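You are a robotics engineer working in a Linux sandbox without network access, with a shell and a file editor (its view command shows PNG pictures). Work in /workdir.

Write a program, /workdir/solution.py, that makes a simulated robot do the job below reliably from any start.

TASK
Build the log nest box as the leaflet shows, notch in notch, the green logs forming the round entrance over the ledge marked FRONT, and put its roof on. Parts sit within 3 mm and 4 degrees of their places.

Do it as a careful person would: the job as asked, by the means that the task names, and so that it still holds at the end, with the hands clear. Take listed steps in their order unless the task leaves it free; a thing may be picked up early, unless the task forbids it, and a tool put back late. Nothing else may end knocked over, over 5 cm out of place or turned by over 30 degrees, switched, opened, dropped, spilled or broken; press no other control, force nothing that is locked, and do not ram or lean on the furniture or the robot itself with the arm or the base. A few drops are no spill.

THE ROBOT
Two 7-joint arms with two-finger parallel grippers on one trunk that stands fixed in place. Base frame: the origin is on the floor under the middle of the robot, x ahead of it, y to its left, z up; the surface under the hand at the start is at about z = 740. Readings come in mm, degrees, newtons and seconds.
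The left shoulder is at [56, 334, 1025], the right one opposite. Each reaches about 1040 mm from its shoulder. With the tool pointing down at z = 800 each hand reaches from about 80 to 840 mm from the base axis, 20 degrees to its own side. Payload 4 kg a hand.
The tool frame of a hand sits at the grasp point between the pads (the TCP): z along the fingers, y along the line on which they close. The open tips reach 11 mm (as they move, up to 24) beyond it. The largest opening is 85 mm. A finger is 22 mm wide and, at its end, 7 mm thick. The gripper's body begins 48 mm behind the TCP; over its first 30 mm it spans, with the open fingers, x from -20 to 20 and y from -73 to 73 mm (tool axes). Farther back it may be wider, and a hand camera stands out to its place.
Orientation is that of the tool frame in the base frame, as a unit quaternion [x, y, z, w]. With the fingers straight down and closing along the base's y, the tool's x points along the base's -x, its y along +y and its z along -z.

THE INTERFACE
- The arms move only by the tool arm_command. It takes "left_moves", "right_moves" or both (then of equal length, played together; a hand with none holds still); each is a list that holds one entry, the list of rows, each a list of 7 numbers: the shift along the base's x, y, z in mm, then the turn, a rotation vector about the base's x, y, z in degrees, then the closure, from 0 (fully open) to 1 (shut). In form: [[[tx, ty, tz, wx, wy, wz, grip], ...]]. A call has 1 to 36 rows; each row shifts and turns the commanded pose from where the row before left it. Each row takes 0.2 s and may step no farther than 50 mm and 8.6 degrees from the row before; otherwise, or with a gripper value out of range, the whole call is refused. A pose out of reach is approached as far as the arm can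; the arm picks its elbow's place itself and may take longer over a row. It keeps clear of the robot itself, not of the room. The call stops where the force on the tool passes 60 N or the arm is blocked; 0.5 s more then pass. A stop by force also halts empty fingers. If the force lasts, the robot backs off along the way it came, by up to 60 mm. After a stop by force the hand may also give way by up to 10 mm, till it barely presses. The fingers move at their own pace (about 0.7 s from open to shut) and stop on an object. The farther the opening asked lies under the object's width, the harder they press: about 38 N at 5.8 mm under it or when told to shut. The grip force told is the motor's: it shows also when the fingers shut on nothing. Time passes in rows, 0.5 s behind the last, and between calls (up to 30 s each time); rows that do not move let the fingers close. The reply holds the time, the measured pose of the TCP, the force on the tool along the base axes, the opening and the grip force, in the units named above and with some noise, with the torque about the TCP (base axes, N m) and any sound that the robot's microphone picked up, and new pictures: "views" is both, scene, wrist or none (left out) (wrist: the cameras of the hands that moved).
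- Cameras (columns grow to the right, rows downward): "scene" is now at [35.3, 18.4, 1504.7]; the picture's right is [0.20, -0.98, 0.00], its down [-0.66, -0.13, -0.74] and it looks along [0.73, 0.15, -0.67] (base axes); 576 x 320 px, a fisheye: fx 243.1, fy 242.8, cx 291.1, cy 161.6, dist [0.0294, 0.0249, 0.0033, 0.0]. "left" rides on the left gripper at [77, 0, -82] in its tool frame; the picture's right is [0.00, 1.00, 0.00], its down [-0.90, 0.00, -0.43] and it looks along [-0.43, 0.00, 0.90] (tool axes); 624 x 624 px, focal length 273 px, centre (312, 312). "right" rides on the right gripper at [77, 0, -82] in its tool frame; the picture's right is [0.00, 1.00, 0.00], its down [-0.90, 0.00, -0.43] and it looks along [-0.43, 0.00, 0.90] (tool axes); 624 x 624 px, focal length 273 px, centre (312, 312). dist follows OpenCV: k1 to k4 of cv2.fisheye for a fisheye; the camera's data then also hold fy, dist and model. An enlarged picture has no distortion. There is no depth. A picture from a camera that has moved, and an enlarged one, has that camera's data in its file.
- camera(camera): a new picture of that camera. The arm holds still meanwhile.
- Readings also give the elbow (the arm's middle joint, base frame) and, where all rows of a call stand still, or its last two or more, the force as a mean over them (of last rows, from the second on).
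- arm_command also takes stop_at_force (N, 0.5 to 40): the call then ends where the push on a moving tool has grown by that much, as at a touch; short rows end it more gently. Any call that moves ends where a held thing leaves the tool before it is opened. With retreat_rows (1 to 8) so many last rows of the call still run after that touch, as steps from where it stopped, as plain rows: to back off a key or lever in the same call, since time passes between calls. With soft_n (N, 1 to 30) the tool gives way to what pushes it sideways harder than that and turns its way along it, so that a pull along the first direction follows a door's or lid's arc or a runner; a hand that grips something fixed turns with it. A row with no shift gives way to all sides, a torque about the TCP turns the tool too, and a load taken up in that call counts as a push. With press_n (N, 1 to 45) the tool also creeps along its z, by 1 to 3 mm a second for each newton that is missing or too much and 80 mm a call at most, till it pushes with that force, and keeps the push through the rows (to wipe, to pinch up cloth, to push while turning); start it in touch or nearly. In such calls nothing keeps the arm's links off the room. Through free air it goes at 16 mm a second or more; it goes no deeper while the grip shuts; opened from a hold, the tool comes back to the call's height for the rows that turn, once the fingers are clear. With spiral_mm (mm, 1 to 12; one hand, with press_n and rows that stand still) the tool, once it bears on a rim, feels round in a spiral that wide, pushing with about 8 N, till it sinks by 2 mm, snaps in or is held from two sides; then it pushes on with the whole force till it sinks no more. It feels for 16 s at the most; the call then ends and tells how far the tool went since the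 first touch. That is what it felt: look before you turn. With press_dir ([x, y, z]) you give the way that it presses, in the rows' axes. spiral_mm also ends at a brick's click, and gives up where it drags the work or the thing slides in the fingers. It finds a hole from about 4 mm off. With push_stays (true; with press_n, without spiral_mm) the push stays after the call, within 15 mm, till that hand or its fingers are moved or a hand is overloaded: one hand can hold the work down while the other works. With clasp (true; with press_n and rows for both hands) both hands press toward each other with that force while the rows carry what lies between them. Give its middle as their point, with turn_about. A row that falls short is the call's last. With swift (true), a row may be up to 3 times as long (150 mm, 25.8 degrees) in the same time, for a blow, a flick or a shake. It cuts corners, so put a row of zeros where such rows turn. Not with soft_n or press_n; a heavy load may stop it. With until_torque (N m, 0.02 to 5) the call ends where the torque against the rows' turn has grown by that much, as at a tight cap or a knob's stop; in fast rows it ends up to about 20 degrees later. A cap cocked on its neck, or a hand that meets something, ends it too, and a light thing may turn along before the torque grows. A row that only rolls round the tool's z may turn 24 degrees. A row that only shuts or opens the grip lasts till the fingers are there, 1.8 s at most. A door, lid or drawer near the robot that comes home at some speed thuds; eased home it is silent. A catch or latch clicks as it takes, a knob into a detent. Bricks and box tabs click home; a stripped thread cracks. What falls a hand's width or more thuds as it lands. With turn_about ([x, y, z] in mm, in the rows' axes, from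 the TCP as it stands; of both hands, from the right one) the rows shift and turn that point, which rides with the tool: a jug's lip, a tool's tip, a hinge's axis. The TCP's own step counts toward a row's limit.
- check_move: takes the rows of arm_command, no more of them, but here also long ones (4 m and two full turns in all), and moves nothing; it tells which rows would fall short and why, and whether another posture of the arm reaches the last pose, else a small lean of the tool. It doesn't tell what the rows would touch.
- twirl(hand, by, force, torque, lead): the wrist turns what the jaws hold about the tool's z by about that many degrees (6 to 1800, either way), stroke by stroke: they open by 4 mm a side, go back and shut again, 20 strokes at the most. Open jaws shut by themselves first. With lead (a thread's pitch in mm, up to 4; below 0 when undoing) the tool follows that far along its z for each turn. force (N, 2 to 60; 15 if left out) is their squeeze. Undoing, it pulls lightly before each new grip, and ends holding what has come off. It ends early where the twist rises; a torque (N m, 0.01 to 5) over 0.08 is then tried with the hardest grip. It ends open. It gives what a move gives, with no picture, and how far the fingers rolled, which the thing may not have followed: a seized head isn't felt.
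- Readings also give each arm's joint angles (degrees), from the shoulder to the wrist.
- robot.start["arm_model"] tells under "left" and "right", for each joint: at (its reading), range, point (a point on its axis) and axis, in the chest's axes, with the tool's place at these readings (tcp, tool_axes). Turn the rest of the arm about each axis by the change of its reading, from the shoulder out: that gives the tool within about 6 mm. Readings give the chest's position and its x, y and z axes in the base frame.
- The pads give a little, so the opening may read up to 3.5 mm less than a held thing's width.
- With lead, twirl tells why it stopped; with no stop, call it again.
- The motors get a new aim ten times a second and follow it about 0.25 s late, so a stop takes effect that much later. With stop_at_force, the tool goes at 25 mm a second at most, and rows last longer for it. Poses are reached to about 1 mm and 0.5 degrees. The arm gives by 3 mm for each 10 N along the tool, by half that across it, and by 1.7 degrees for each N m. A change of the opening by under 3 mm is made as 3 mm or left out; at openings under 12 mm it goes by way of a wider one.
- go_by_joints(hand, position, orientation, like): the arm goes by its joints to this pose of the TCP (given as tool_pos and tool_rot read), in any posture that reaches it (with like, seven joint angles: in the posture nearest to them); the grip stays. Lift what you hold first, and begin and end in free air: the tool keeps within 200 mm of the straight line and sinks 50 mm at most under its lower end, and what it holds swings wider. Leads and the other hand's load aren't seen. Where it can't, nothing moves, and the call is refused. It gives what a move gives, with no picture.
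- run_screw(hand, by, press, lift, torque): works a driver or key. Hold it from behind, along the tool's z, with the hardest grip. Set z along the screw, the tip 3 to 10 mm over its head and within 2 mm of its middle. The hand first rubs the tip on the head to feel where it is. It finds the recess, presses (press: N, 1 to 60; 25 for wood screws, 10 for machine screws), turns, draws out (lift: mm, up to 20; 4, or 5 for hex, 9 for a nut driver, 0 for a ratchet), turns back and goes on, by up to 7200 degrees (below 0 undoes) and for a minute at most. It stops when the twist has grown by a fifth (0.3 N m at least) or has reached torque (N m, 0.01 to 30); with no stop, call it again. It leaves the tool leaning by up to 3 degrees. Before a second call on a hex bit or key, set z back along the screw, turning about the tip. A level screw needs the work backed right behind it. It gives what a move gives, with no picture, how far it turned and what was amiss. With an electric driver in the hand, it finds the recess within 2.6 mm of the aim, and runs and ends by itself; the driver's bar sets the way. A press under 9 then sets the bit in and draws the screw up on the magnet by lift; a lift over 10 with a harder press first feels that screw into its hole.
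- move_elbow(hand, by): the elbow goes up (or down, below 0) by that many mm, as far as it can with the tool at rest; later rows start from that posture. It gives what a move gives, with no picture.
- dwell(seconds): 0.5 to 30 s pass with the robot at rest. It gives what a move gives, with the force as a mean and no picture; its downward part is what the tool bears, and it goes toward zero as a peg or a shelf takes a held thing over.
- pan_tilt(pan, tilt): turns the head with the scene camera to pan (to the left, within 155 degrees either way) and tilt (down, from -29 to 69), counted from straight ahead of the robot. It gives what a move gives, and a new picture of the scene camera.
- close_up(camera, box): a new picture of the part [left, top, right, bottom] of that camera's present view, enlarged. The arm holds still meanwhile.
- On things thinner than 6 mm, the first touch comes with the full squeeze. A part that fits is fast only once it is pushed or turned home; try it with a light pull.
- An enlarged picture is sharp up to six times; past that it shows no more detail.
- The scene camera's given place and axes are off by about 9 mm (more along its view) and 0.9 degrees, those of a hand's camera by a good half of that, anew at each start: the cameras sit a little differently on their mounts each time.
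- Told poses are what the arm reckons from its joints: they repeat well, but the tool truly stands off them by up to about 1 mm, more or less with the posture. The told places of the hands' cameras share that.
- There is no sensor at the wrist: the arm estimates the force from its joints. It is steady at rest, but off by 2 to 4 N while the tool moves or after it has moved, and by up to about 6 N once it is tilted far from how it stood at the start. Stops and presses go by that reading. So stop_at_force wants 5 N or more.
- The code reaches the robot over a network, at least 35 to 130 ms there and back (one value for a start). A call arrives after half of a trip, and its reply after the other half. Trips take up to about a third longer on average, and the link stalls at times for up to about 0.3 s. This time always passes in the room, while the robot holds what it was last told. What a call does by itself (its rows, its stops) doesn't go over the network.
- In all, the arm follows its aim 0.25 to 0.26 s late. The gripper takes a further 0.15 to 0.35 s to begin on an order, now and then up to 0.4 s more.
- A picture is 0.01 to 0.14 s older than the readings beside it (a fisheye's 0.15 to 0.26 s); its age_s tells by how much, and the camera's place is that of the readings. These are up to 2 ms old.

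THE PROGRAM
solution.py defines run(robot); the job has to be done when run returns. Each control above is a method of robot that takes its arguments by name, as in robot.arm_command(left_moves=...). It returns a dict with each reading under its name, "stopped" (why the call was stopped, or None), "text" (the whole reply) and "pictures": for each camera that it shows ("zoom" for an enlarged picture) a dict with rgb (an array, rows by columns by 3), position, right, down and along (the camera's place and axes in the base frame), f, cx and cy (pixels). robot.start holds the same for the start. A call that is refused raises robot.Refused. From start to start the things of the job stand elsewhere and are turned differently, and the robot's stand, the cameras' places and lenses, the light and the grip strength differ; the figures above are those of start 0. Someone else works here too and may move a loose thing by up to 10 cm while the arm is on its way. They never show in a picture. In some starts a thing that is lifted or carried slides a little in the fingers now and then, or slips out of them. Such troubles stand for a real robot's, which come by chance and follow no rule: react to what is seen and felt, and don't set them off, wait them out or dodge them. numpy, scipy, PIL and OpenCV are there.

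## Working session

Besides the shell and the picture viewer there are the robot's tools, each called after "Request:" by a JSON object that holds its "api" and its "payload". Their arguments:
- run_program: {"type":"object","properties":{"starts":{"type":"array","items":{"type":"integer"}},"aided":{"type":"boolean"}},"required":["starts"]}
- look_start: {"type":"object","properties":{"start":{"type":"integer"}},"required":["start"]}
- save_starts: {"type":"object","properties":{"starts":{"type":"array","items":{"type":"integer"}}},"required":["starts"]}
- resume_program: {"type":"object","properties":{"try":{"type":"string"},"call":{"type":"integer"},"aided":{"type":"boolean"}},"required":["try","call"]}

Start 0 reads:
time_s: 0.0
left_tool_pos: [380.3, 677.9, 996.3]
left_tool_rot: [0.0, 1.0, 0.0, 0.0]
left_ft_force: [0.0, 0.0, 0.0]
left_moment: [0.0, 0.0, 0.0]
left_gripper_width: 85.1
left_finger_force: 0.0
left_joint angles: [-47.8, 24.6, -0.3, 84.2, 0.1, 71.2, -132.5]
left_elbow: [174.1, 462.9, 1407.0]
right_tool_pos: [442.0, -127.1, 1066.2]
right_tool_rot: [0.002, 1.0, 0.001, 0.0]
right_ft_force: [0.0, 0.0, 0.0]
right_moment: [0.0, 0.0, 0.0]
right_gripper_width: 85.1
right_finger_force: 0.0
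right_joint angles: [2.4, 20.8, -37.1, 81.6, 12.5, 81.7, 140.4]
right_elbow: [206.0, -330.9, 1419.1]
chest position: [-0.0, -0.0, 1024.7]
chest axes: [[1.0, -0.0004, 0.0], [0.0004, 1.0, 0.0], [0.0, 0.0, 1.0]]
head pan, tilt: [11.4, 41.9]
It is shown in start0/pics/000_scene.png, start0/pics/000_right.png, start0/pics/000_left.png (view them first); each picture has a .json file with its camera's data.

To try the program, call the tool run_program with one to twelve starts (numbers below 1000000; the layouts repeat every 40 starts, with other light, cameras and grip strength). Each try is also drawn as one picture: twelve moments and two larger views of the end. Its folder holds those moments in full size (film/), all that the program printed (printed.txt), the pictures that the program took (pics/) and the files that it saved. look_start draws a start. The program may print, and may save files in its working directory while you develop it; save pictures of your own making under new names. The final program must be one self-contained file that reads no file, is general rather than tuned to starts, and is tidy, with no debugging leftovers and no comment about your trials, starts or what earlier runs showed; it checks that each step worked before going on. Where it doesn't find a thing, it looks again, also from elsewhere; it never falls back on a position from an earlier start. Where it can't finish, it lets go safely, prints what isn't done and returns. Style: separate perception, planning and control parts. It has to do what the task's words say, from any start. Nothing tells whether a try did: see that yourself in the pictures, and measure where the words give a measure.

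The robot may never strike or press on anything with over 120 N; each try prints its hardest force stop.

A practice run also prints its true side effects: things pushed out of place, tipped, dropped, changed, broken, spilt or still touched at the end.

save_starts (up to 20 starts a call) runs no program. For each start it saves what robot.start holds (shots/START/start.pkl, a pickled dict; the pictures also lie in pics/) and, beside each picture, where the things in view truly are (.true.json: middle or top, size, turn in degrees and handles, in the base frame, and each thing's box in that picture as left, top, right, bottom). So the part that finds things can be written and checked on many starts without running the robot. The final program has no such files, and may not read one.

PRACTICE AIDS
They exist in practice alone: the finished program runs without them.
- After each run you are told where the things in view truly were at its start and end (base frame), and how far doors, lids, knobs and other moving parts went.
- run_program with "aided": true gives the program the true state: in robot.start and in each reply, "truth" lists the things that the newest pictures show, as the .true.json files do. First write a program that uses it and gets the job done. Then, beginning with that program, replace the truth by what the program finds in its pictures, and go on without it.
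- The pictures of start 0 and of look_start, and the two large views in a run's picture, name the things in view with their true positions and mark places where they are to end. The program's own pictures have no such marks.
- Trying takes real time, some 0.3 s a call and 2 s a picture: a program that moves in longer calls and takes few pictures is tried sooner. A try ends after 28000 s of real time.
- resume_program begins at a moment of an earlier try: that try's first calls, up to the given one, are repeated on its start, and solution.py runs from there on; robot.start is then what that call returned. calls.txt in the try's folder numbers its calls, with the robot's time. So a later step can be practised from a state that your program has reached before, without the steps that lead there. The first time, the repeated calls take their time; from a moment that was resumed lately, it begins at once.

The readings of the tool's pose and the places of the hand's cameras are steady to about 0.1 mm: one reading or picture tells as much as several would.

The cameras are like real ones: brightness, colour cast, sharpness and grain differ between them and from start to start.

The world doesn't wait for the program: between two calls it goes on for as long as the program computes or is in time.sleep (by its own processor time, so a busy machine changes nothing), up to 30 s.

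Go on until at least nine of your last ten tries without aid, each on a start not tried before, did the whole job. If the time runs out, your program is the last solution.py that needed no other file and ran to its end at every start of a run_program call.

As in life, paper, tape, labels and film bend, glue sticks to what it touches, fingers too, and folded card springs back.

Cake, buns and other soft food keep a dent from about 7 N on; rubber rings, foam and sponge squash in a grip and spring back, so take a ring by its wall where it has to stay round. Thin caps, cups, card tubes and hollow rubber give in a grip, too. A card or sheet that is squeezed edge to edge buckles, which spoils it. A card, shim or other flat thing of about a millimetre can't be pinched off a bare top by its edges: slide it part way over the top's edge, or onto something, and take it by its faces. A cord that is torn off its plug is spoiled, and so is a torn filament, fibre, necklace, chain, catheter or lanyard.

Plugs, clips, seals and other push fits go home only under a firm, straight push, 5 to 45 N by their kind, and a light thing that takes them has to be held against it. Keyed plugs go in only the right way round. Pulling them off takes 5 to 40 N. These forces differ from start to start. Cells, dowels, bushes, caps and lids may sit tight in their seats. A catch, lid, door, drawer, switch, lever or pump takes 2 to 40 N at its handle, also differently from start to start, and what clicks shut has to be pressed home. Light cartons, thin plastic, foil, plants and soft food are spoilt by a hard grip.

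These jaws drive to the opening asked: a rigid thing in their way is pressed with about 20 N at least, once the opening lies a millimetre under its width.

```bash
cd /workdir; ls -laR . | head -50; cat start0/pics/*.json; nproc; free -g; python3 -c "import cv2, scipy, numpy; print(cv2.__version__, scipy.__version__, numpy.__version__)"
```

```text
.:
total 16
drwxr-xr-x  4 agent agent 4096 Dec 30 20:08 .
drwxr-xr-x 22 root  root  4096 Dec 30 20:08 ..
drwxr-xr-x  2 agent agent 4096 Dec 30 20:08 pics
drwxr-xr-x  3 agent agent 4096 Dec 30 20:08 start0

./pics:
total 8
drwxr-xr-x 2 agent agent 4096 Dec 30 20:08 .
drwxr-xr-x 4 agent agent 4096 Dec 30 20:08 ..

./start0:
total 12
drwxr-xr-x 3 agent agent 4096 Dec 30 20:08 .
drwxr-xr-x 4 agent agent 4096 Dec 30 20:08 ..
drwxr-xr-x 2 agent agent 4096 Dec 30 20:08 pics

./start0/pics:
total 1424
drwxr-xr-x 2 agent agent   4096 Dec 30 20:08 .
drwxr-xr-x 3 agent agent   4096 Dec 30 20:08 ..
-rw-r--r-- 1 agent agent    193 Jan  1  1970 000_left.json
-rw-r--r-- 1 agent agent 561158 Jan  1  1970 000_left.png
-rw-r--r-- 1 agent agent    192 Jan  1  1970 000_right.json
-rw-r--r-- 1 agent agent 538801 Jan  1  1970 000_right.png
-rw-r--r-- 1 agent agent    265 Jan  1  1970 000_scene.json
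-rw-r--r-- 1 agent agent 328777 Jan  1  1970 000_scene.png
{"position": [302.8, 678.0, 1077.0], "right": [0.0009, 1.0, 0.0004], "down": [0.9017, -0.001, 0.4325], "along": [0.4325, -0.0001, -0.9017], "f": 273.4, "cx": 312.0, "cy": 312.0, "age_s": 0.053}{"position": [365.6, -126.5, 1147.7], "right": [0.0029, 1.0, 0.0022], "down": [0.9019, -0.0036, 0.432], "along": [0.432, 0.0007, -0.9019], "f": 273.4, "cx": 312.0, "cy": 312.0, "age_s": 0.022}{"position": [35.3, 18.4, 1504.7], "right": [0.1971, -0.9804, 0.0], "down": [-0.6553, -0.1318, -0.7438], "along": [0.7292, 0.1466, -0.6684], "f": 243.1, "cx": 291.1, "cy": 161.6, "fy": 242.8, "dist": [0.0294, 0.0249, 0.0033, 0.0], "model": "fisheye", "age_s": 0.19}2
               total        used        free      shared  buff/cache   available
Mem:               3           0           3           0           0           3
Swap:              0           0           0
4.12.0 1.16.1 2.3.5
```

View /workdir/start0/pics/000_scene.png

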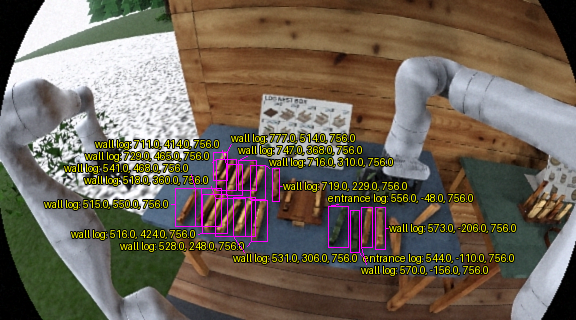

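View /workdir/start0/pics/000_right.png

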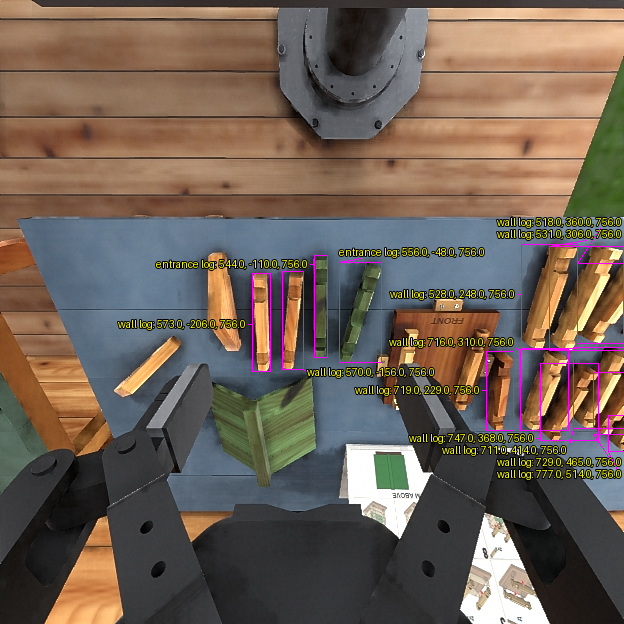

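View /workdir/start0/pics/000_left.png

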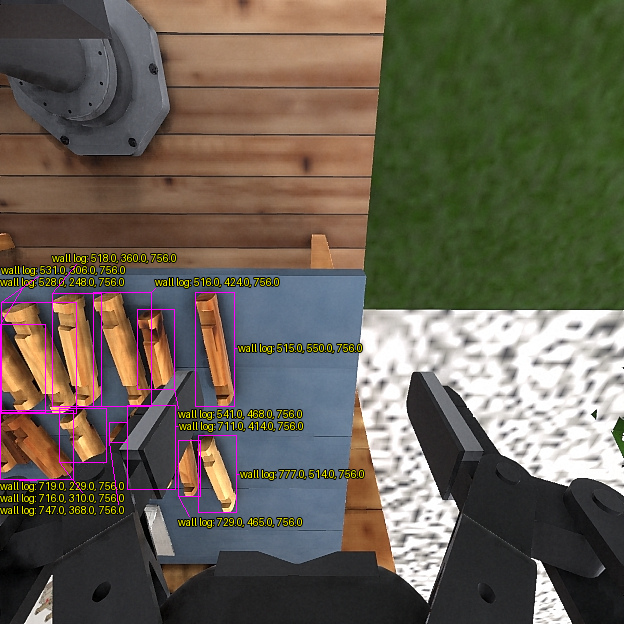

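Request:
{"api": "save_starts", "payload": {"starts": [0,1,2,3,4,5,6,7,8,9,10,11,12,13,14,15,16,17,18,19]}}

```text
shots/0: start.pkl, pics/000_scene.true.json, pics/000_right.true.json, pics/000_left.true.json
shots/1: start.pkl, pics/000_scene.true.json, pics/000_right.true.json, pics/000_left.true.json
shots/2: start.pkl, pics/000_scene.true.json, pics/000_right.true.json, pics/000_left.true.json
shots/3: start.pkl, pics/000_scene.true.json, pics/000_right.true.json, pics/000_left.true.json
shots/4: start.pkl, pics/000_scene.true.json, pics/000_right.true.json, pics/000_left.true.json
shots/5: start.pkl, pics/000_scene.true.json, pics/000_right.true.json, pics/000_left.true.json
shots/6: start.pkl, pics/000_scene.true.json, pics/000_right.true.json, pics/000_left.true.json
shots/7: start.pkl, pics/000_scene.true.json, pics/000_right.true.json, pics/000_left.true.json
shots/8: start.pkl, pics/000_scene.true.json, pics/000_right.true.json, pics/000_left.true.json
shots/9: start.pkl, pics/000_scene.true.json, pics/000_right.true.json, pics/000_left.true.json
shots/10: start.pkl, pics/000_scene.true.json, pics/000_right.true.json, pics/000_left.true.json
shots/11: start.pkl, pics/000_scene.true.json, pics/000_right.true.json, pics/000_left.true.json
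shots/12: start.pkl, pics/000_scene.true.json, pics/000_right.true.json, pics/000_left.true.json
shots/13: start.pkl, pics/000_scene.true.json, pics/000_right.true.json, pics/000_left.true.json
shots/14: start.pkl, pics/000_scene.true.json, pics/000_right.true.json, pics/000_left.true.json
shots/15: start.pkl, pics/000_scene.true.json, pics/000_right.true.json, pics/000_left.true.json
shots/16: start.pkl, pics/000_scene.true.json, pics/000_right.true.json, pics/000_left.true.json
shots/17: start.pkl, pics/000_scene.true.json, pics/000_right.true.json, pics/000_left.true.json
shots/18: start.pkl, pics/000_scene.true.json, pics/000_right.true.json, pics/000_left.true.json
shots/19: start.pkl, pics/000_scene.true.json, pics/000_right.true.json, pics/000_left.true.json
```

Request:
{"api": "look_start", "payload": {"start": 1}}

```text
time_s: 0.0
left_tool_pos: [513.2, 179.8, 1022.2]
left_tool_rot: [0.0, 1.0, 0.0, 0.001]
left_ft_force: [0.0, 0.0, 0.0]
left_moment: [0.0, 0.0, 0.0]
left_gripper_width: 85.1
left_finger_force: 0.1
left_joint angles: [-7.7, 30.2, -43.2, 79.0, 20.5, 78.7, 144.5]
left_elbow: [265.0, 364.8, 1391.1]
right_tool_pos: [438.6, -138.0, 1056.9]
right_tool_rot: [0.0, 1.0, 0.001, 0.0]
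right_ft_force: [0.0, 0.0, 0.0]
right_moment: [0.0, 0.0, 0.0]
right_gripper_width: 85.1
right_finger_force: 0.1
right_joint angles: [-0.4, 20.3, -38.8, 84.4, 12.7, 79.7, 141.1]
right_elbow: [202.1, -337.9, 1421.0]
chest position: [0.1, -0.1, 1024.8]
chest axes: [[1.0, -0.0004, 0.0], [0.0004, 1.0, 0.0], [0.0, 0.0, 1.0]]
head pan, tilt: [-9.5, 46.6]
pictures: runs/002_start1/pics/000_scene.png, runs/002_start1/pics/000_right.png, runs/002_start1/pics/000_left.png
```

```bash
cd /workdir; ls shots/0 shots/0/pics; cat shots/0/pics/000_right.true.json; echo; cat shots/0/pics/000_scene.true.json; python3 -c "
import pickle
d=pickle.load(open('shots/0/start.pkl','rb'))
for k,v in d.items():
    if k!='pictures': print(k, repr(v))
for k,v in d['pictures'].items():
    print(k,{a:(b if a!='rgb' else b.shape) for a,b in v.items()})
"
```

```text
shots/0:
pics
start.pkl

shots/0/pics:
000_left.json
000_left.png
000_left.true.json
000_right.json
000_right.png
000_right.true.json
000_scene.json
000_scene.png
000_scene.true.json
{"time_s": 0.0, "things": [{"name": "wall log", "centre": [528.0, 248.0, 756.0], "size": [165.0, 20.0, 32.0], "yaw": 4.0, "tilt": 0, "foot_top_z": [740.0, 772.0], "box": [521, 244, 577, 348]}, {"name": "wall log", "centre": [531.0, 306.0, 756.0], "size": [165.0, 20.0, 32.0], "yaw": -1.0, "tilt": 0, "foot_top_z": [740.0, 772.0], "box": [549, 246, 623, 350]}, {"name": "wall log", "centre": [518.0, 360.0, 756.0], "size": [165.0, 20.0, 32.0], "yaw": -10.0, "tilt": 0, "foot_top_z": [740.0, 772.0], "box": [577, 263, 624, 343]}, {"name": "wall log", "centre": [516.0, 424.0, 756.0], "size": [165.0, 20.0, 32.0], "yaw": 0.0, "tilt": 0, "foot_top_z": [740.0, 772.0]}, {"name": "wall log", "centre": [541.0, 468.0, 756.0], "size": [165.0, 20.0, 32.0], "yaw": -3.0, "tilt":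 0, "foot_top_z": [740.0, 772.0]}, {"name": "wall log", "centre": [515.0, 550.0, 756.0], "size": [165.0, 20.0, 32.0], "yaw": 1.0, "tilt": 0, "foot_top_z": [740.0, 772.0]}, {"name": "wall log", "centre": [719.0, 229.0, 756.0], "size": [165.0, 20.0, 32.0], "yaw": 11.0, "tilt": 0, "foot_top_z": [740.0, 772.0], "box": [486, 351, 513, 430]}, {"name": "wall log", "centre": [716.0, 310.0, 756.0], "size": [165.0, 20.0, 32.0], "yaw": 3.0, "tilt": 0, "foot_top_z": [740.0, 772.0], "box": [520, 349, 568, 430]}, {"name": "entrance log", "centre": [556.0, -48.0, 756.0], "size": [165.0, 20.0, 32.0], "yaw": -12.0, "tilt": 0, "foot_top_z": [740.0, 772.0], "box": [339, 262, 381, 362]}, {"name": "wall log", "centre": [747.0, 368.0, 756.0], "size": [165.0, 20.0, 32.0], "yaw": -2.0, "tilt": 0, "foot_top_z": [740.0, 772.0], "box": [540, 363, 598, 440]}, {"name": "wall log", "centre": [711.0, 414.0, 756.0], "size": [165.0, 20.0, 32.0], "yaw": 3.0, "tilt": 0, "foot_top_z": [740.0, 772.0], "box": [573, 347, 624, 428]}, {"name": "wall log", "centre": [729.0, 465.0, 756.0], "size": [165.0, 20.0, 32.0], "yaw": -2.0, "tilt": 0, "foot_top_z": [740.0, 772.0], "box": [593, 372, 624, 434]}, {"name": "entrance log", "centre": [544.0, -110.0, 756.0], "size": [165.0, 20.0, 32.0], "yaw": 0.0, "tilt": 180, "foot_top_z": [740.0, 772.0], "box": [314, 255, 327, 357]}, {"name": "wall log", "centre": [777.0, 514.0, 756.0], "size": [165.0, 20.0, 32.0], "yaw": 7.0, "tilt": 0, "foot_top_z": [740.0, 772.0], "box": [608, 415, 624, 451]}, {"name": "wall log", "centre": [570.0, -156.0, 756.0], "size": [165.0, 20.0, 32.0], "yaw": -7.0, "tilt": 0, "foot_top_z": [740.0, 772.0], "box": [282, 271, 303, 369]}, {"name": "wall log", "centre": [573.0, -206.0, 756.0], "size": [165.0, 20.0, 32.0], "yaw": -2.0, "tilt": 0, "foot_top_z":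 [740.0, 772.0], "box": [252, 273, 270, 371]}]}
{"time_s": 0.0, "things": [{"name": "wall log", "centre": [528.0, 248.0, 756.0], "size": [165.0, 20.0, 32.0], "yaw": 4.0, "tilt": 0, "foot_top_z": [740.0, 772.0], "box": [251, 200, 267, 241]}, {"name": "wall log", "centre": [531.0, 306.0, 756.0], "size": [165.0, 20.0, 32.0], "yaw": -1.0, "tilt": 0, "foot_top_z": [740.0, 772.0], "box": [233, 197, 255, 236]}, {"name": "wall log", "centre": [518.0, 360.0, 756.0], "size": [165.0, 20.0, 32.0], "yaw": -10.0, "tilt": 0, "foot_top_z": [740.0, 772.0], "box": [215, 198, 245, 236]}, {"name": "wall log", "centre": [516.0, 424.0, 756.0], "size": [165.0, 20.0, 32.0], "yaw": 0.0, "tilt": 0, "foot_top_z": [740.0, 772.0], "box": [202, 194, 227, 233]}, {"name": "wall log", "centre": [541.0, 468.0, 756.0], "size": [165.0, 20.0, 32.0], "yaw": -3.0, "tilt": 0, "foot_top_z": [740.0, 772.0], "box": [195, 188, 221, 226]}, {"name": "wall log", "centre": [515.0, 550.0, 756.0], "size": [165.0, 20.0, 32.0], "yaw": 1.0, "tilt": 0, "foot_top_z": [740.0, 772.0], "box": [175, 188, 201, 226]}, {"name": "wall log", "centre": [719.0, 229.0, 756.0], "size": [165.0, 20.0, 32.0], "yaw": 11.0, "tilt": 0, "foot_top_z": [740.0, 772.0], "box": [272, 168, 279, 201]}, {"name": "wall log", "centre": [716.0, 310.0, 756.0], "size": [165.0, 20.0, 32.0], "yaw": 3.0, "tilt": 0, "foot_top_z": [740.0, 772.0], "box": [250, 165, 265, 199]}, {"name": "entrance log", "centre": [556.0, -48.0, 756.0], "size": [165.0, 20.0, 32.0], "yaw": -12.0, "tilt": 0, "foot_top_z": [740.0, 772.0], "box": [328, 206, 348, 247]}, {"name": "wall log", "centre": [747.0, 368.0, 756.0], "size": [165.0, 20.0, 32.0], "yaw": -2.0, "tilt": 0, "foot_top_z": [740.0, 772.0], "box": [238, 160, 256, 190]}, {"name": "wall log", "centre": [711.0, 414.0, 756.0],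 "size": [165.0, 20.0, 32.0], "yaw": 3.0, "tilt": 0, "foot_top_z": [740.0, 772.0], "box": [226, 164, 242, 195]}, {"name": "wall log", "centre": [729.0, 465.0, 756.0], "size": [165.0, 20.0, 32.0], "yaw": -2.0, "tilt": 0, "foot_top_z": [740.0, 772.0], "box": [216, 159, 236, 190]}, {"name": "entrance log", "centre": [544.0, -110.0, 756.0], "size": [165.0, 20.0, 32.0], "yaw": 0.0, "tilt": 180, "foot_top_z": [740.0, 772.0], "box": [350, 210, 359, 252]}, {"name": "wall log", "centre": [777.0, 514.0, 756.0], "size": [165.0, 20.0, 32.0], "yaw": 7.0, "tilt": 0, "foot_top_z": [740.0, 772.0], "box": [213, 152, 227, 180]}, {"name": "wall log", "centre": [570.0, -156.0, 756.0], "size": [165.0, 20.0, 32.0], "yaw": -7.0, "tilt": 0, "foot_top_z": [740.0, 772.0], "box": [361, 207, 372, 247]}, {"name": "wall log", "centre": [573.0, -206.0, 756.0], "size": [165.0, 20.0, 32.0], "yaw": -2.0, "tilt": 0, "foot_top_z": [740.0, 772.0], "box": [375, 207, 385, 249]}]}stopped None
text 'time_s: 0.0\nleft_tool_pos: [380.3, 677.9, 996.3]\nleft_tool_rot: [0.0, 1.0, 0.0, 0.0]\nleft_ft_force: [0.0, 0.0, 0.0]\nleft_moment: [0.0, 0.0, 0.0]\nleft_gripper_width: 85.1\nleft_finger_force: 0.0\nleft_joint angles: [-47.8, 24.6, -0.3, 84.2, 0.1, 71.2, -132.5]\nleft_elbow: [174.1, 462.9, 1407.0]\nright_tool_pos: [442.0, -127.1, 1066.2]\nright_tool_rot: [0.002, 1.0, 0.001, 0.0]\nright_ft_force: [0.0, 0.0, 0.0]\nright_moment: [0.0, 0.0, 0.0]\nright_gripper_width: 85.1\nright_finger_force: 0.0\nright_joint angles: [2.4, 20.8, -37.1, 81.6, 12.5, 81.7, 140.4]\nright_elbow: [206.0, -330.9, 1419.1]\nchest position: [-0.0, -0.0, 1024.7]\nchest axes: [[1.0, -0.0004, 0.0], [0.0004, 1.0, 0.0], [0.0, 0.0, 1.0]]\nhead pan, tilt: [11.4, 41.9]'
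time_s 0.0
left_tool_pos [380.3, 677.9, 996.3]
left_tool_rot [0.0, 1.0, 0.0, 0.0]
left_ft_force [0.0, 0.0, 0.0]
left_moment [0.0, 0.0, 0.0]
left_gripper_width 85.1
left_finger_force 0.0
left_joint angles [-47.8, 24.6, -0.3, 84.2, 0.1, 71.2, -132.5]
left_elbow [174.1, 462.9, 1407.0]
right_tool_pos [442.0, -127.1, 1066.2]
right_tool_rot [0.002, 1.0, 0.001, 0.0]
right_ft_force [0.0, 0.0, 0.0]
right_moment [0.0, 0.0, 0.0]
right_gripper_width 85.1
right_finger_force 0.0
right_joint angles [2.4, 20.8, -37.1, 81.6, 12.5, 81.7, 140.4]
right_elbow [206.0, -330.9, 1419.1]
chest position [-0.0, -0.0, 1024.7]
chest axes [[1.0, -0.0004, 0.0], [0.0004, 1.0, 0.0], [0.0, 0.0, 1.0]]
head pan, tilt [11.4, 41.9]
arm_model {'left': {'at': [-47.83, 24.62, -0.33, 84.21, 0.11, 71.17, -132.51], 'range': [[-175.0, 175.0], [-126.0, 126.0], [-175.0, 175.0], [2.0, 145.0], [-175.0, 175.0], [-117.0, 117.0], [-175.0, 175.0]], 'point': [[60.0, 330.0, -128.4], [56.0, 333.6, 0.0], [110.1, 402.9, 191.2], [173.7, 463.5, 382.5], [311.7, 604.6, 315.2], [379.6, 678.4, 281.0], [379.8, 678.2, 113.6]], 'axis': [[0.0, 0.0, -1.0], [-0.7411, 0.6714, 0.0], [0.2797, 0.3088, 0.9091], [-0.7375, 0.6753, -0.0024], [0.6397, 0.6975, -0.3229], [-0.7371, 0.6757, -0.0007], [0.0004, -0.0006, -1.0]], 'slides': [False, False, False, False, False, False, False], 'tcp': [379.9, 678.1, -28.5], 'tool_axes': [[-1.0, 0.0, -0.0004], [0.0, 1.0, -0.0006], [0.0004, -0.0006, -1.0]]}, 'right': {'at': [2.39, 20.81, -37.15, 81.6, 12.46, 81.69, 140.36], 'range': [[-175.0, 175.0], [-126.0, 126.0], [-175.0, 175.0], [2.0, 145.0], [-175.0, 175.0], [-117.0, 117.0], [-175.0, 175.0]], 'point': [[60.0, -330.0, -128.4], [60.2, -335.4, 0.0], [135.2, -338.6, 196.7], [206.0, -330.6, 394.7], [361.3, -194.4, 366.1], [442.1, -127.5, 350.9], [442.0, -127.2, 183.5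]], 'axis': [[0.0, 0.0, 1.0], [-0.0417, 0.9991, 0.0], [-0.3549, -0.0148, -0.9348], [-0.5972, 0.7728, 0.2145], [-0.7634, -0.6298, 0.1436], [-0.6363, 0.7715, 0.0009], [-0.0002, -0.0014, 1.0]], 'slides': [False, False, False, False, False, False, False], 'tcp': [442.0, -127.0, 41.4], 'tool_axes': [[-1.0, 0.0022, -0.0002], [0.0022, 1.0, 0.0014], [0.0002, 0.0014, -1.0]]}}
scene {'position': array([  35.3,   18.4, 1504.7]), 'right': array([ 0.1971, -0.9804,  0.    ]), 'down': array([-0.6553, -0.1318, -0.7438]), 'along': array([ 0.7292,  0.1466, -0.6684]), 'f': 243.1, 'cx': 291.1, 'cy': 161.6, 'fy': 242.8, 'dist': array([0.0294, 0.0249, 0.0033, 0.    ]), 'model': 'fisheye', 'age_s': 0.19, 'rgb': (320, 576, 3)}
right {'position': array([ 365.6, -126.5, 1147.7]), 'right': array([0.0029, 1.    , 0.0022]), 'down': array([ 0.9019, -0.0036,  0.432 ]), 'along': array([ 4.320e-01,  7.000e-04, -9.019e-01]), 'f': 273.4, 'cx': 312.0, 'cy': 312.0, 'age_s': 0.022, 'rgb': (624, 624, 3)}
left {'position': array([ 302.8,  678. , 1077. ]), 'right': array([9.e-04, 1.e+00, 4.e-04]), 'down': array([ 0.9017, -0.001 ,  0.4325]), 'along': array([ 4.325e-01, -1.000e-04, -9.017e-01]), 'f': 273.4, 'cx': 312.0, 'cy': 312.0, 'age_s': 0.053, 'rgb': (624, 624, 3)}
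```

View /workdir/runs/002_start1/pics/000_scene.png

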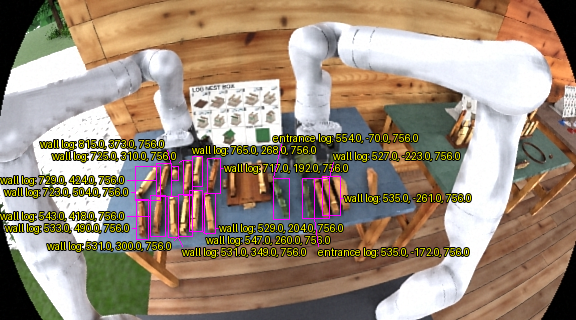

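View /workdir/shots/1/pics/000_right.png

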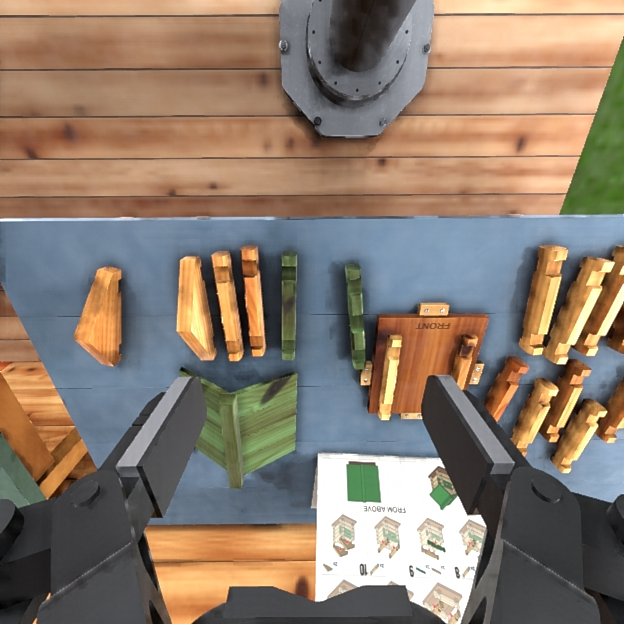

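```bash
cd /workdir; python3 - <<'E'
from PIL import Image
import numpy as np
ims=[np.array(Image.open(f'shots/{i}/pics/000_scene.png').convert('RGB')) for i in range(20)]
rows=[np.hstack(ims[i:i+3]) for i in range(0,12,3)]
Image.fromarray(np.vstack(rows)).save('pics/m_scene.png')
E
python3 - <<'E'
import json,glob,pickle
for i in range(20):
    d=pickle.load(open(f'/workdir/shots/{i}/start.pkl','rb'))
    names={}
    for c in ['scene','left','right']:
        t=json.load(open(f'/workdir/shots/{i}/pics/000_{c}.true.json'))
        for th in t['things']:
            names[(th['name'],tuple(th['centre']))]=th
    from collections import Counter
    print(i,d['left_tool_pos'],d['right_tool_pos'],d['head pan, tilt'] if 'head pan, tilt' in d else [k for k in d.keys()],Counter(k[0] for k in names))
E
```

```text
0 [380.3, 677.9, 996.3] [442.0, -127.1, 1066.2] [11.4, 41.9] Counter({'wall log': 14, 'entrance log': 2})
1 [513.2, 179.8, 1022.2] [438.6, -138.0, 1056.9] [-9.5, 46.6] Counter({'wall log': 14, 'entrance log': 2})
2 [415.0, 197.9, 1076.0] [489.7, -236.6, 1066.4] [2.2, 39.3] Counter({'wall log': 14, 'entrance log': 2})
3 [501.2, 210.2, 1054.5] [470.1, -274.2, 1079.7] [-20.2, 40.4] Counter({'wall log': 14, 'entrance log': 2})
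4 [461.3, 287.9, 1063.1] [421.8, -184.4, 1079.6] [4.1, 41.2] Counter({'wall log': 14, 'entrance log': 2})
5 [533.3, 102.9, 1002.3] [490.3, -234.8, 1020.6] [-27.5, 66.2] Counter({'wall log': 14, 'entrance log': 2})
6 [442.8, 123.3, 1056.0] [417.5, -193.2, 1087.1] [6.0, 45.1] Counter({'wall log': 14, 'entrance log': 2})
7 [439.9, 133.3, 1067.9] [434.8, -326.3, 1061.4] [-14.2, 43.3] Counter({'wall log': 14, 'entrance log': 2})
8 [504.4, 203.0, 1004.3] [506.6, -196.1, 990.0] [12.1, 39.9] Counter({'wall log': 14, 'entrance log': 2})
9 [511.6, 183.9, 1012.3] [479.1, -256.1, 1011.0] [-1.1, 53.7] Counter({'wall log': 14, 'entrance log': 2})
10 [505.3, 200.2, 1025.2] [471.3, -271.3, 1062.3] [-14.7, 60.3] Counter({'wall log': 14, 'entrance log': 2})
11 [474.8, 264.9, 1059.5] [434.6, -151.9, 1049.1] [2.2, 50.4] Counter({'wall log': 14, 'entrance log': 2})
12 [524.2, 144.7, 1026.3] [493.5, -228.4, 1049.8] [6.7, 56.2] Counter({'wall log': 14, 'entrance log': 2})
13 [306.3, 577.0, 1083.2] [498.2, -217.0, 1008.5] [9.7, 49.9] Counter({'wall log': 14, 'entrance log': 2})
14 [528.1, 130.3, 1029.9] [447.6, -308.6, 1055.4] [-11.3, 58.7] Counter({'wall log': 14, 'entrance log': 2})
15 [473.5, 266.9, 1079.9] [433.6, -151.6, 1085.9] [9.5, 54.0] Counter({'wall log': 14, 'entrance log': 2})
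16 [528.3, 268.6, 992.4] [451.3, -87.5, 1062.3] [2.9, 58.6] Counter({'wall log': 14, 'entrance log': 2})
17 [520.6, 156.8, 1024.6] [481.8, -251.5, 1066.5] [-17.9, 58.4] Counter({'wall log': 14, 'entrance log': 2})
18 [513.2, 178.7, 1023.8] [426.7, -171.5, 1079.9] [1.5, 54.8] Counter({'wall log': 14, 'entrance log': 2})
19 [440.0, 132.5, 1071.1] [504.2, -201.4, 999.2] [-5.4, 57.8] Counter({'wall log': 14, 'entrance log': 2})
```

View /workdir/pics/m_scene.png

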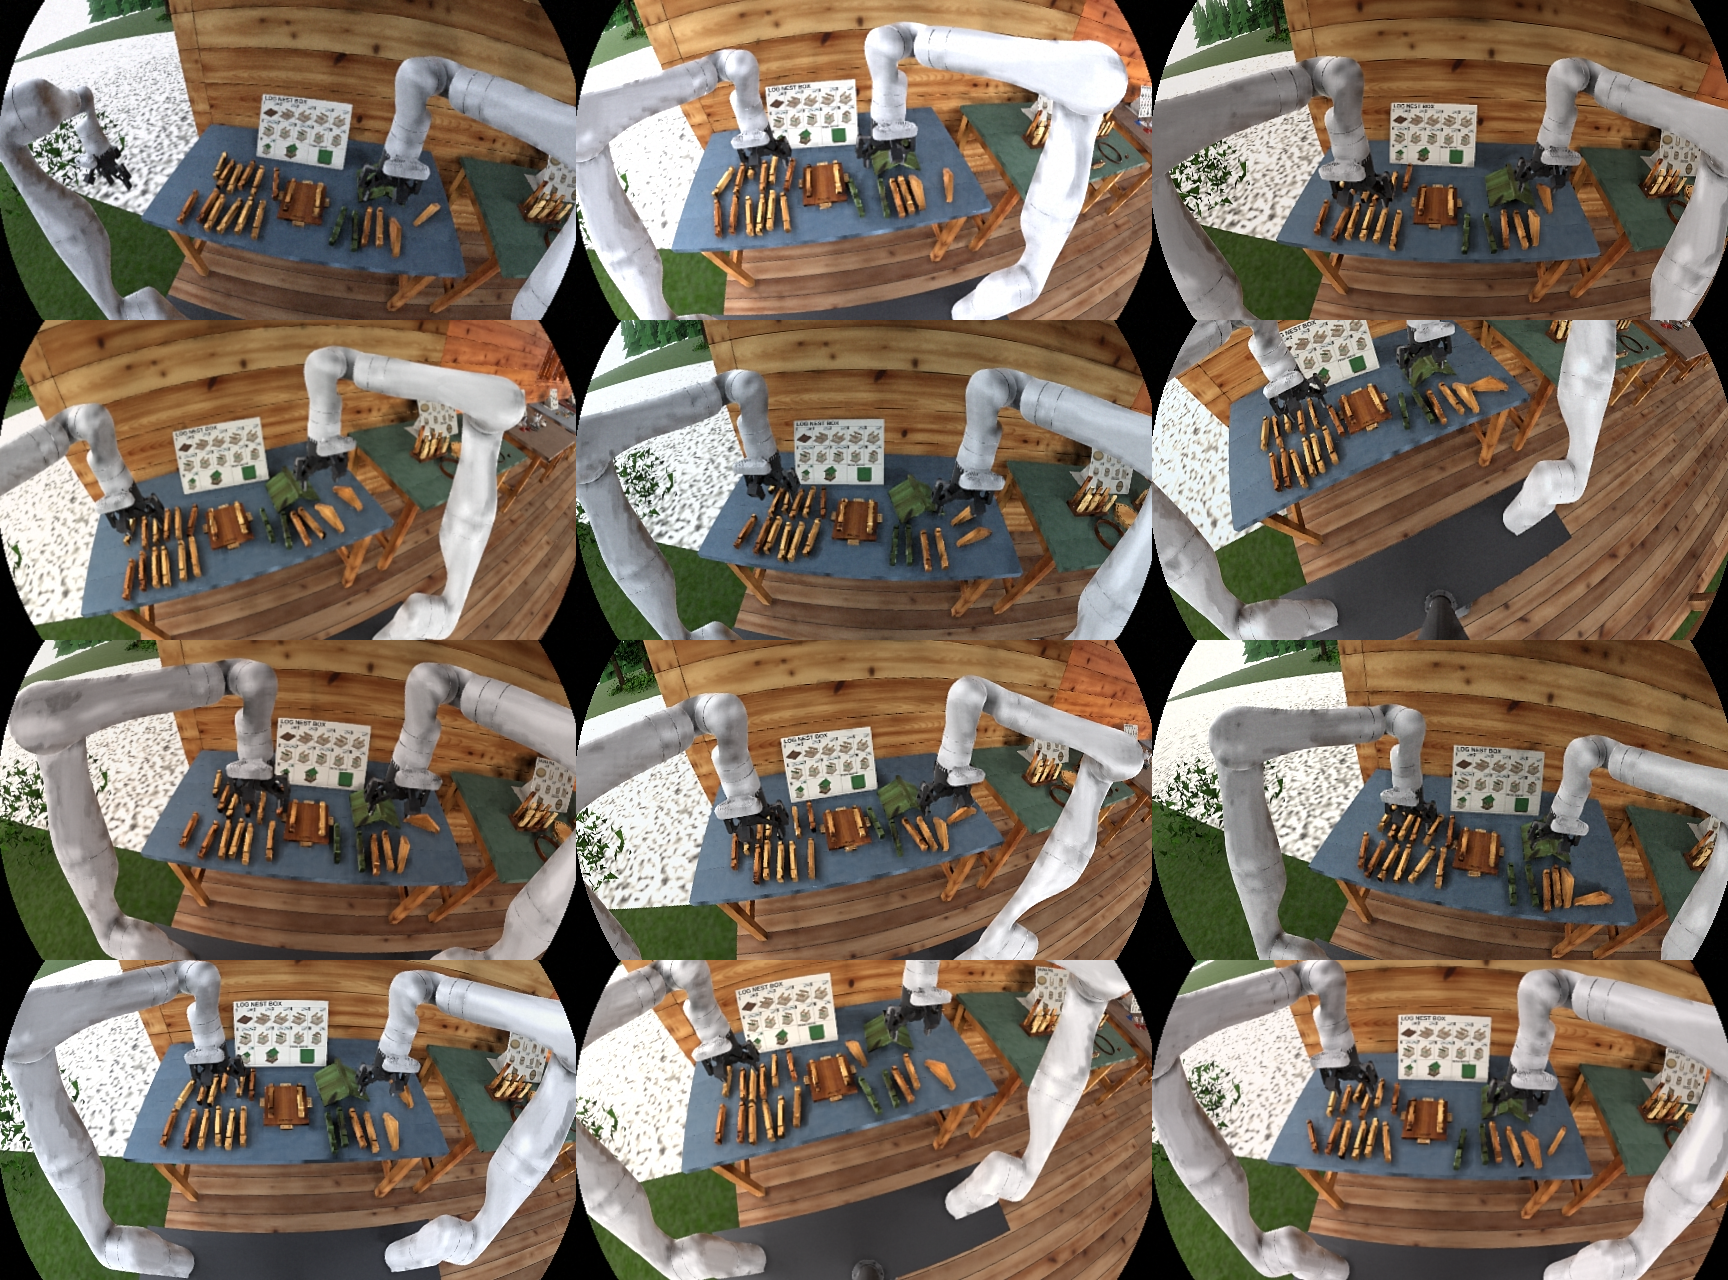

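```bash
cd /workdir; cat > solution.py <<'E'
import numpy as np, json
from scipy.spatial.transform import Rotation as Rot
from PIL import Image
def move(robot, st, hand, pos, R, grip=0.0, views='none'):
    p0=np.array(st[hand+'_tool_pos']); R0=Rot.from_quat(st[hand+'_tool_rot'])
    d=np.array(pos)-p0; w=(R*R0.inv()).as_rotvec(degrees=True)
    n=int(max(np.ceil(np.linalg.norm(d)/45),np.ceil(np.linalg.norm(w)/8),1))
    rows=[list(d/n)+list(w/n)+[grip] for _ in range(n)]
    r=robot.arm_command(**{hand+'_moves':[rows]},views=views)
    print(r['text'])
    return r
DOWN=Rot.from_quat([0,1,0,0])
def run(robot):
    st=robot.start
    print(st.get('truth'))
    r=robot.close_up(camera='scene',box=[255,90,357,175]); print(r['text'], r['pictures']['zoom']['rgb'].shape, {k:v for k,v in r['pictures']['zoom'].items() if k!='rgb'})
    st=move(robot,st,'right',[650,60,1000],Rot.from_euler('y',-35,degrees=True)*DOWN,views='wrist')
    print(st.get('truth'))
    for box in ([150,100,474,424],[150,100,320,270],[300,100,470,270],[150,250,320,420],[300,250,470,420]):
        r=robot.close_up(camera='right',box=box); print(r['pictures']['zoom']['rgb'].shape)
    st=move(robot,st,'right',[620,70,900],DOWN,views='wrist')
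    print(st.get('truth'))
    r=robot.close_up(camera='right',box=[162,120,462,420])
    st=move(robot,st,'right',[560,-120,880],DOWN,views='wrist')
    print(st.get('truth'))
    r=robot.close_up(camera='right',box=[162,120,462,420])
    st=move(robot,st,'right',[620,-300,900],DOWN,views='wrist')
    print(st.get('truth'))
    r=robot.close_up(camera='right',box=[162,120,462,420])
    st=move(robot,st,'right',[720,-130,950],DOWN,views='wrist')
    print(st.get('truth'))
    r=robot.close_up(camera='right',box=[162,120,462,420])
E
```

```text
(no output)
```

Request:
{"api": "run_program", "payload": {"starts": [0], "aided": true}}

```text
start 0: the program ran to its end; ended at 11 s after 15 calls; force stops 0; side effects: none; picture: runs/003_start0/film.png
truly, at the start (base frame, mm): wall log middle [528.0, 248.0, 756.0], turned 4.0 degrees; wall log middle [531.0, 306.0, 756.0], turned -1.0 degrees; wall log middle [518.0, 360.0, 756.0], turned -10.0 degrees; wall log middle [516.0, 424.0, 756.0], turned 0.0 degrees; wall log middle [541.0, 468.0, 756.0], turned -3.0 degrees; wall log middle [515.0, 550.0, 756.0], turned 1.0 degrees; wall log middle [719.0, 229.0, 756.0], turned 11.0 degrees; wall log middle [716.0, 310.0, 756.0], turned 3.0 degrees; entrance log middle [556.0, -48.0, 756.0], turned -12.0 degrees; wall log middle [747.0, 368.0, 756.0], turned -2.0 degrees; wall log middle [711.0, 414.0, 756.0], turned 3.0 degrees; wall log middle [729.0, 465.0, 756.0], turned -2.0 degrees; entrance log middle [544.0, -110.0, 756.0], turned 0.0 degrees; wall log middle [777.0, 514.0, 756.0], turned 7.0 degrees; wall log middle [570.0, -156.0, 756.0], turned -7.0 degrees; wall log middle [573.0, -206.0, 756.0], turned -2.0 degrees
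truly, at the end (base frame, mm): wall log middle [528.0, 248.0, 756.0], turned 4.0 degrees; wall log middle [531.0, 306.0, 756.0], turned -1.0 degrees; wall log middle [518.0, 360.0, 756.0], turned -10.0 degrees; wall log middle [516.0, 424.0, 756.0], turned 0.0 degrees; wall log middle [541.0, 468.0, 756.0], turned -3.0 degrees; wall log middle [515.0, 550.0, 756.0], turned 1.0 degrees; wall log middle [719.0, 229.0, 756.0], turned 11.0 degrees; wall log middle [716.0, 310.0, 756.0], turned 3.0 degrees; entrance log middle [556.0, -48.0, 756.0], turned -12.0 degrees; wall log middle [747.0, 368.0, 756.0], turned -2.0 degrees; wall log middle [711.0, 414.0, 756.0], turned 3.0 degrees; wall log middle [729.0, 465.0, 756.0], turned -2.0 degrees; entrance log middle [544.0, -110.0, 756.0], turned 0.0 degrees; wall log middle [777.0, 514.0, 756.0], turned 7.0 degrees; wall log middle [570.0, -156.0, 756.0], turned -7.0 degrees; wall log middle [573.0, -206.0, 756.0], turned -2.0 degrees
13.6, 66.2, -31.8, 15.2, 29.9, 100.6, 158.4]
right_elbow: [433.9, -246.1, 1197.9]
right joints allow a turn about the tool's z of: [340.0, -10.0]
chest position: [-0.0, -0.0, 1024.7]
chest axes: [[1.0, 0.0001, 0.0], [-0.0001, 1.0, 0.0], [0.0, 0.0, 1.0]]
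head pan, tilt: [11.4, 41.9]
[{'name': 'wall log', 'centre': [528.0, 248.0, 756.0], 'size': [165.0, 20.0, 32.0], 'yaw': 4.0, 'tilt': 0, 'foot_top_z': [740.0, 772.0]}, {'name': 'wall log', 'centre': [531.0, 306.0, 756.0], 'size': [165.0, 20.0, 32.0], 'yaw': -1.0, 'tilt': 0, 'foot_top_z': [740.0, 772.0]}, {'name': 'wall log', 'centre': [518.0, 360.0, 756.0], 'size': [165.0, 20.0, 32.0], 'yaw': -10.0, 'tilt': 0, 'foot_top_z': [740.0, 772.0]}, {'name': 'wall log', 'centre': [516.0, 424.0, 756.0], 'size': [165.0, 20.0, 32.0], 'yaw': 0.0, 'tilt': 0, 'foot_top_z': [740.0, 772.0]}, {'name': 'wall log', 'centre': [541.0, 468.0, 756.0], 'size': [165.0, 20.0, 32.0], 'yaw': -3.0, 'tilt': 0, 'foot_top_z': [740.0, 772.0]}, {'name': 'wall log', 'centre': [515.0, 550.0, 756.0], 'size': [165.0, 20.0, 32.0], 'yaw': 1.0, 'tilt': 0, 'foot_top_z': [740.0, 772.0]}, {'name': 'wall log', 'centre': [719.0, 229.0, 756.0], 'size': [165.0, 20.0, 32.0], 'yaw': 11.0, 'tilt': 0, 'foot_top_z': [740.0, 772.0]}, {'name': 'wall log', 'centre': [716.0, 310.0, 756.0], 'size': [165.0, 20.0, 32.0], 'yaw': 3.0, 'tilt': 0, 'foot_top_z': [740.0, 772.0]}, {'name': 'entrance log', 'centre': [556.0, -48.0, 756.0], 'size': [165.0, 20.0, 32.0], 'yaw': -12.0, 'tilt': 0, 'foot_top_z': [740.0, 772.0]}, {'name': 'wall log', 'centre': [747.0, 368.0, 756.0], 'size': [165.0, 20.0, 32.0], 'yaw': -2.0, 'tilt': 0, 'foot_top_z': [740.0, 772.0]}, {'name': 'wall log', 'centre': [711.0, 414.0, 756.0], 'size': [165.0, 20.0, 32.0], 'yaw': 3.0, 'tilt': 0, 'foot_top_z': [740.0, 772.0]}, {'name': 'wall log', 'centre': [729.0, 465.0, 756.0], 'size': [165.0, 20.0, 32.0], 'yaw': -2.0, 'tilt': 0, 'foot_top_z': [740.0, 772.0]}, {'name': 'entrance log', 'centre': [544.0, -110.0, 756.0], 'size': [165.0, 20.0, 32.0], 'yaw': 0.0, 'tilt': 180, 'foot_top_z':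 [740.0, 772.0]}, {'name': 'wall log', 'centre': [777.0, 514.0, 756.0], 'size': [165.0, 20.0, 32.0], 'yaw': 7.0, 'tilt': 0, 'foot_top_z': [740.0, 772.0]}, {'name': 'wall log', 'centre': [570.0, -156.0, 756.0], 'size': [165.0, 20.0, 32.0], 'yaw': -7.0, 'tilt': 0, 'foot_top_z': [740.0, 772.0]}, {'name': 'wall log', 'centre': [573.0, -206.0, 756.0], 'size': [165.0, 20.0, 32.0], 'yaw': -2.0, 'tilt': 0, 'foot_top_z': [740.0, 772.0]}]
```

```bash
cd /workdir; ls -la runs/003_start0 runs/003_start0/pics; cat runs/003_start0/calls.txt | cut -c1-200; grep -v "^\[{" runs/003_start0/printed.txt | head -60 | cut -c1-400
```

```text
runs/003_start0:
total 1108
drwxr-xr-x 4 agent agent    4096 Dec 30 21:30 .
drwxr-xr-x 4 agent agent    4096 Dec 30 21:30 ..
-rw-r--r-- 1 agent agent     278 Jan  1  1970 calls.txt
drwxr-xr-x 2 agent agent    4096 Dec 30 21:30 film
-rw-r--r-- 1 agent agent 1087698 Jan  1  1970 film.png
drwxr-xr-x 2 agent agent    4096 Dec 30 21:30 pics
-rw-r--r-- 1 agent agent   17650 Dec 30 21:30 printed.txt
-rw-r--r-- 1 agent agent    1717 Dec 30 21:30 solution.py

runs/003_start0/pics:
total 8948
drwxr-xr-x 2 agent agent   4096 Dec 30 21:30 .
drwxr-xr-x 4 agent agent   4096 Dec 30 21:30 ..
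-rw-r--r-- 1 agent agent    193 Jan  1  1970 000_left.json
-rw-r--r-- 1 agent agent 570640 Jan  1  1970 000_left.png
-rw-r--r-- 1 agent agent    192 Jan  1  1970 000_right.json
-rw-r--r-- 1 agent agent 547810 Jan  1  1970 000_right.png
-rw-r--r-- 1 agent agent    265 Jan  1  1970 000_scene.json
-rw-r--r-- 1 agent agent 325943 Jan  1  1970 000_scene.png
-rw-r--r-- 1 agent agent    193 Jan  1  1970 001_zoom.json
-rw-r--r-- 1 agent agent 549744 Jan  1  1970 001_zoom.png
-rw-r--r-- 1 agent agent    193 Jan  1  1970 002_right.json
-rw-r--r-- 1 agent agent 564836 Jan  1  1970 002_right.png
-rw-r--r-- 1 agent agent    192 Jan  1  1970 003_zoom.json
-rw-r--r-- 1 agent agent 536793 Jan  1  1970 003_zoom.png
-rw-r--r-- 1 agent agent    193 Jan  1  1970 004_zoom.json
-rw-r--r-- 1 agent agent 439862 Jan  1  1970 004_zoom.png
-rw-r--r-- 1 agent agent    194 Jan  1  1970 005_zoom.json
-rw-r--r-- 1 agent agent 459809 Jan  1  1970 005_zoom.png
-rw-r--r-- 1 agent agent    195 Jan  1  1970 006_zoom.json
-rw-r--r-- 1 agent agent 490131 Jan  1  1970 006_zoom.png
-rw-r--r-- 1 agent agent    190 Jan  1  1970 007_zoom.json
-rw-r--r-- 1 agent agent 560783 Jan  1  1970 007_zoom.png
-rw-r--r-- 1 agent agent    192 Jan  1  1970 008_right.json
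-rw-r--r-- 1 agent agent 542020 Jan  1  1970 008_right.png
-rw-r--r-- 1 agent agent    191 Jan  1  1970 009_zoom.json
-rw-r--r-- 1 agent agent 468649 Jan  1  1970 009_zoom.png
-rw-r--r-- 1 agent agent    194 Jan  1  1970 010_right.json
-rw-r--r-- 1 agent agent 521460 Jan  1  1970 010_right.png
-rw-r--r-- 1 agent agent    195 Jan  1  1970 012_zoom.json
-rw-r--r-- 1 agent agent 470528 Jan  1  1970 012_zoom.png
-rw-r--r-- 1 agent agent    192 Jan  1  1970 013_right.json
-rw-r--r-- 1 agent agent 509642 Jan  1  1970 013_right.png
-rw-r--r-- 1 agent agent    193 Jan  1  1970 014_zoom.json
-rw-r--r-- 1 agent agent 472657 Jan  1  1970 014_zoom.png
-rw-r--r-- 1 agent agent    194 Jan  1  1970 015_right.json
-rw-r--r-- 1 agent agent 535033 Jan  1  1970 015_right.png
-rw-r--r-- 1 agent agent    194 Jan  1  1970 016_zoom.json
-rw-r--r-- 1 agent agent 475474 Jan  1  1970 016_zoom.png
1 0.1 s close_up
2 2.2 s arm_command
3 2.3 s close_up
4 2.5 s close_up
5 2.6 s close_up
6 2.8 s close_up
7 2.9 s close_up
8 4.5 s arm_command
9 4.7 s close_up
10 7.1 s arm_command
11 7.3 s close_up
12 9.1 s arm_command
13 9.2 s close_up
14 11.2 s arm_command
15 11.3 s close_up
5.41 times; it has an f, cx and cy of its own (576, 576, 3) {'position': array([  35.3,   18.4, 1504.7]), 'right': array([ 0.1975, -0.9803,  0.    ]), 'down': array([-0.6553, -0.132 , -0.7438]), 'along': array([ 0.7291,  0.1469, -0.6684]), 'f': 1314.1, 'cx': 201.4, 'cy': 454.2, 'age_s': 0.17}
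time_s: 2.2
left_tool_pos: [379.8, 677.9, 996.4]
left_tool_rot: [0.0, 1.0, 0.0, 0.0]
left_ft_force: [0.4, 0.1, -0.2]
left_moment: [-0.03, 0.13, 0.03]
left_gripper_width: 85.1
left_finger_force: 0.1
left_joint angles: [-47.8, 24.6, -0.3, 84.3, 0.1, 71.1, -132.5]
left_elbow: [174.1, 462.9, 1407.0]
right_tool_pos: [650.0, 59.7, 1000.1]
right_tool_rot: [0.0, 0.955, -0.002, 0.297]
right_ft_force: [-0.2, 1.2, 1.1]
right_moment: [-0.17, 0.22, -0.16]
right_gripper_width: 85.1
right_finger_force: 0.0
right_joint angles: [32.3, 41.8, -22.0, 66.8, 48.2, 56.7, 112.4]
right_elbow: [299.1, -186.0, 1340.1]
right joints allow a turn about the tool's z of: [350.0, -70.0]
chest position: [-0.1, -0.0, 1024.7]
chest axes: [[1.0, 0.0, 0.0001], [0.0, 1.0, 0.0], [-0.0001, 0.0, 1.0]]
head pan, tilt: [11.4, 41.9]
(624, 624, 3)
(624, 624, 3)
(624, 624, 3)
(624, 624, 3)
(624, 624, 3)
time_s: 4.5
left_tool_pos: [379.8, 677.9, 996.5]
left_tool_rot: [0.0, 1.0, 0.0, 0.001]
left_ft_force: [-0.1, -0.3, 0.7]
left_moment: [0.08, 0.08, 0.05]
left_gripper_width: 85.1
left_finger_force: 0.0
left_joint angles: [-47.8, 24.6, -0.3, 84.3, 0.1, 71.1, -132.5]
left_elbow: [172.9, 462.9, 1407.1]
right_tool_pos: [619.9, 71.1, 901.5]
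right_tool_rot: [-0.001, 1.0, 0.003, 0.006]
right_ft_force: [0.7, -0.1, 2.6]
right_moment: [0.02, 0.18, -0.11]
right_gripper_width: 85.1
right_finger_force: 0.0
right_joint angles: [28.9, 64.5, -32.0, 29.5, 28.8, 89.2, 136.1]
right_elbow: [394.0, -152.9, 1209.0]
right joints allow a turn about the tool's z of: [320.0, -40.0]
chest position: [-0.1, -0.0, 1024.7]
chest axes: [[1.0, 0.0, 0.0001], [0.0, 1.0, 0.0], [-0.0001, 0.0, 1.0]]
head pan, tilt: [11.4, 41.9]
time_s: 7.1
left_tool_pos: [380.0, 678.1, 996.4]
left_tool_rot: [0.0, 1.0, 0.0, 0.0]
left_ft_force: [0.4, 0.1, 0.6]
left_moment: [-0.03, 0.04, 0.02]
left_gripper_width: 85.1
left_finger_force: 0.0
left_joint angles: [-47.8, 24.6, -0.3, 84.2, 0.1, 71.2, -132.5]
left_elbow: [173.9, 463.0, 1406.8]
right_tool_pos: [559.6, -120.4, 878.4]
right_tool_rot: [0.0, 1.0, -0.003, -0.002]
right_ft_force: [0.3, 0.8, 1.2]
```

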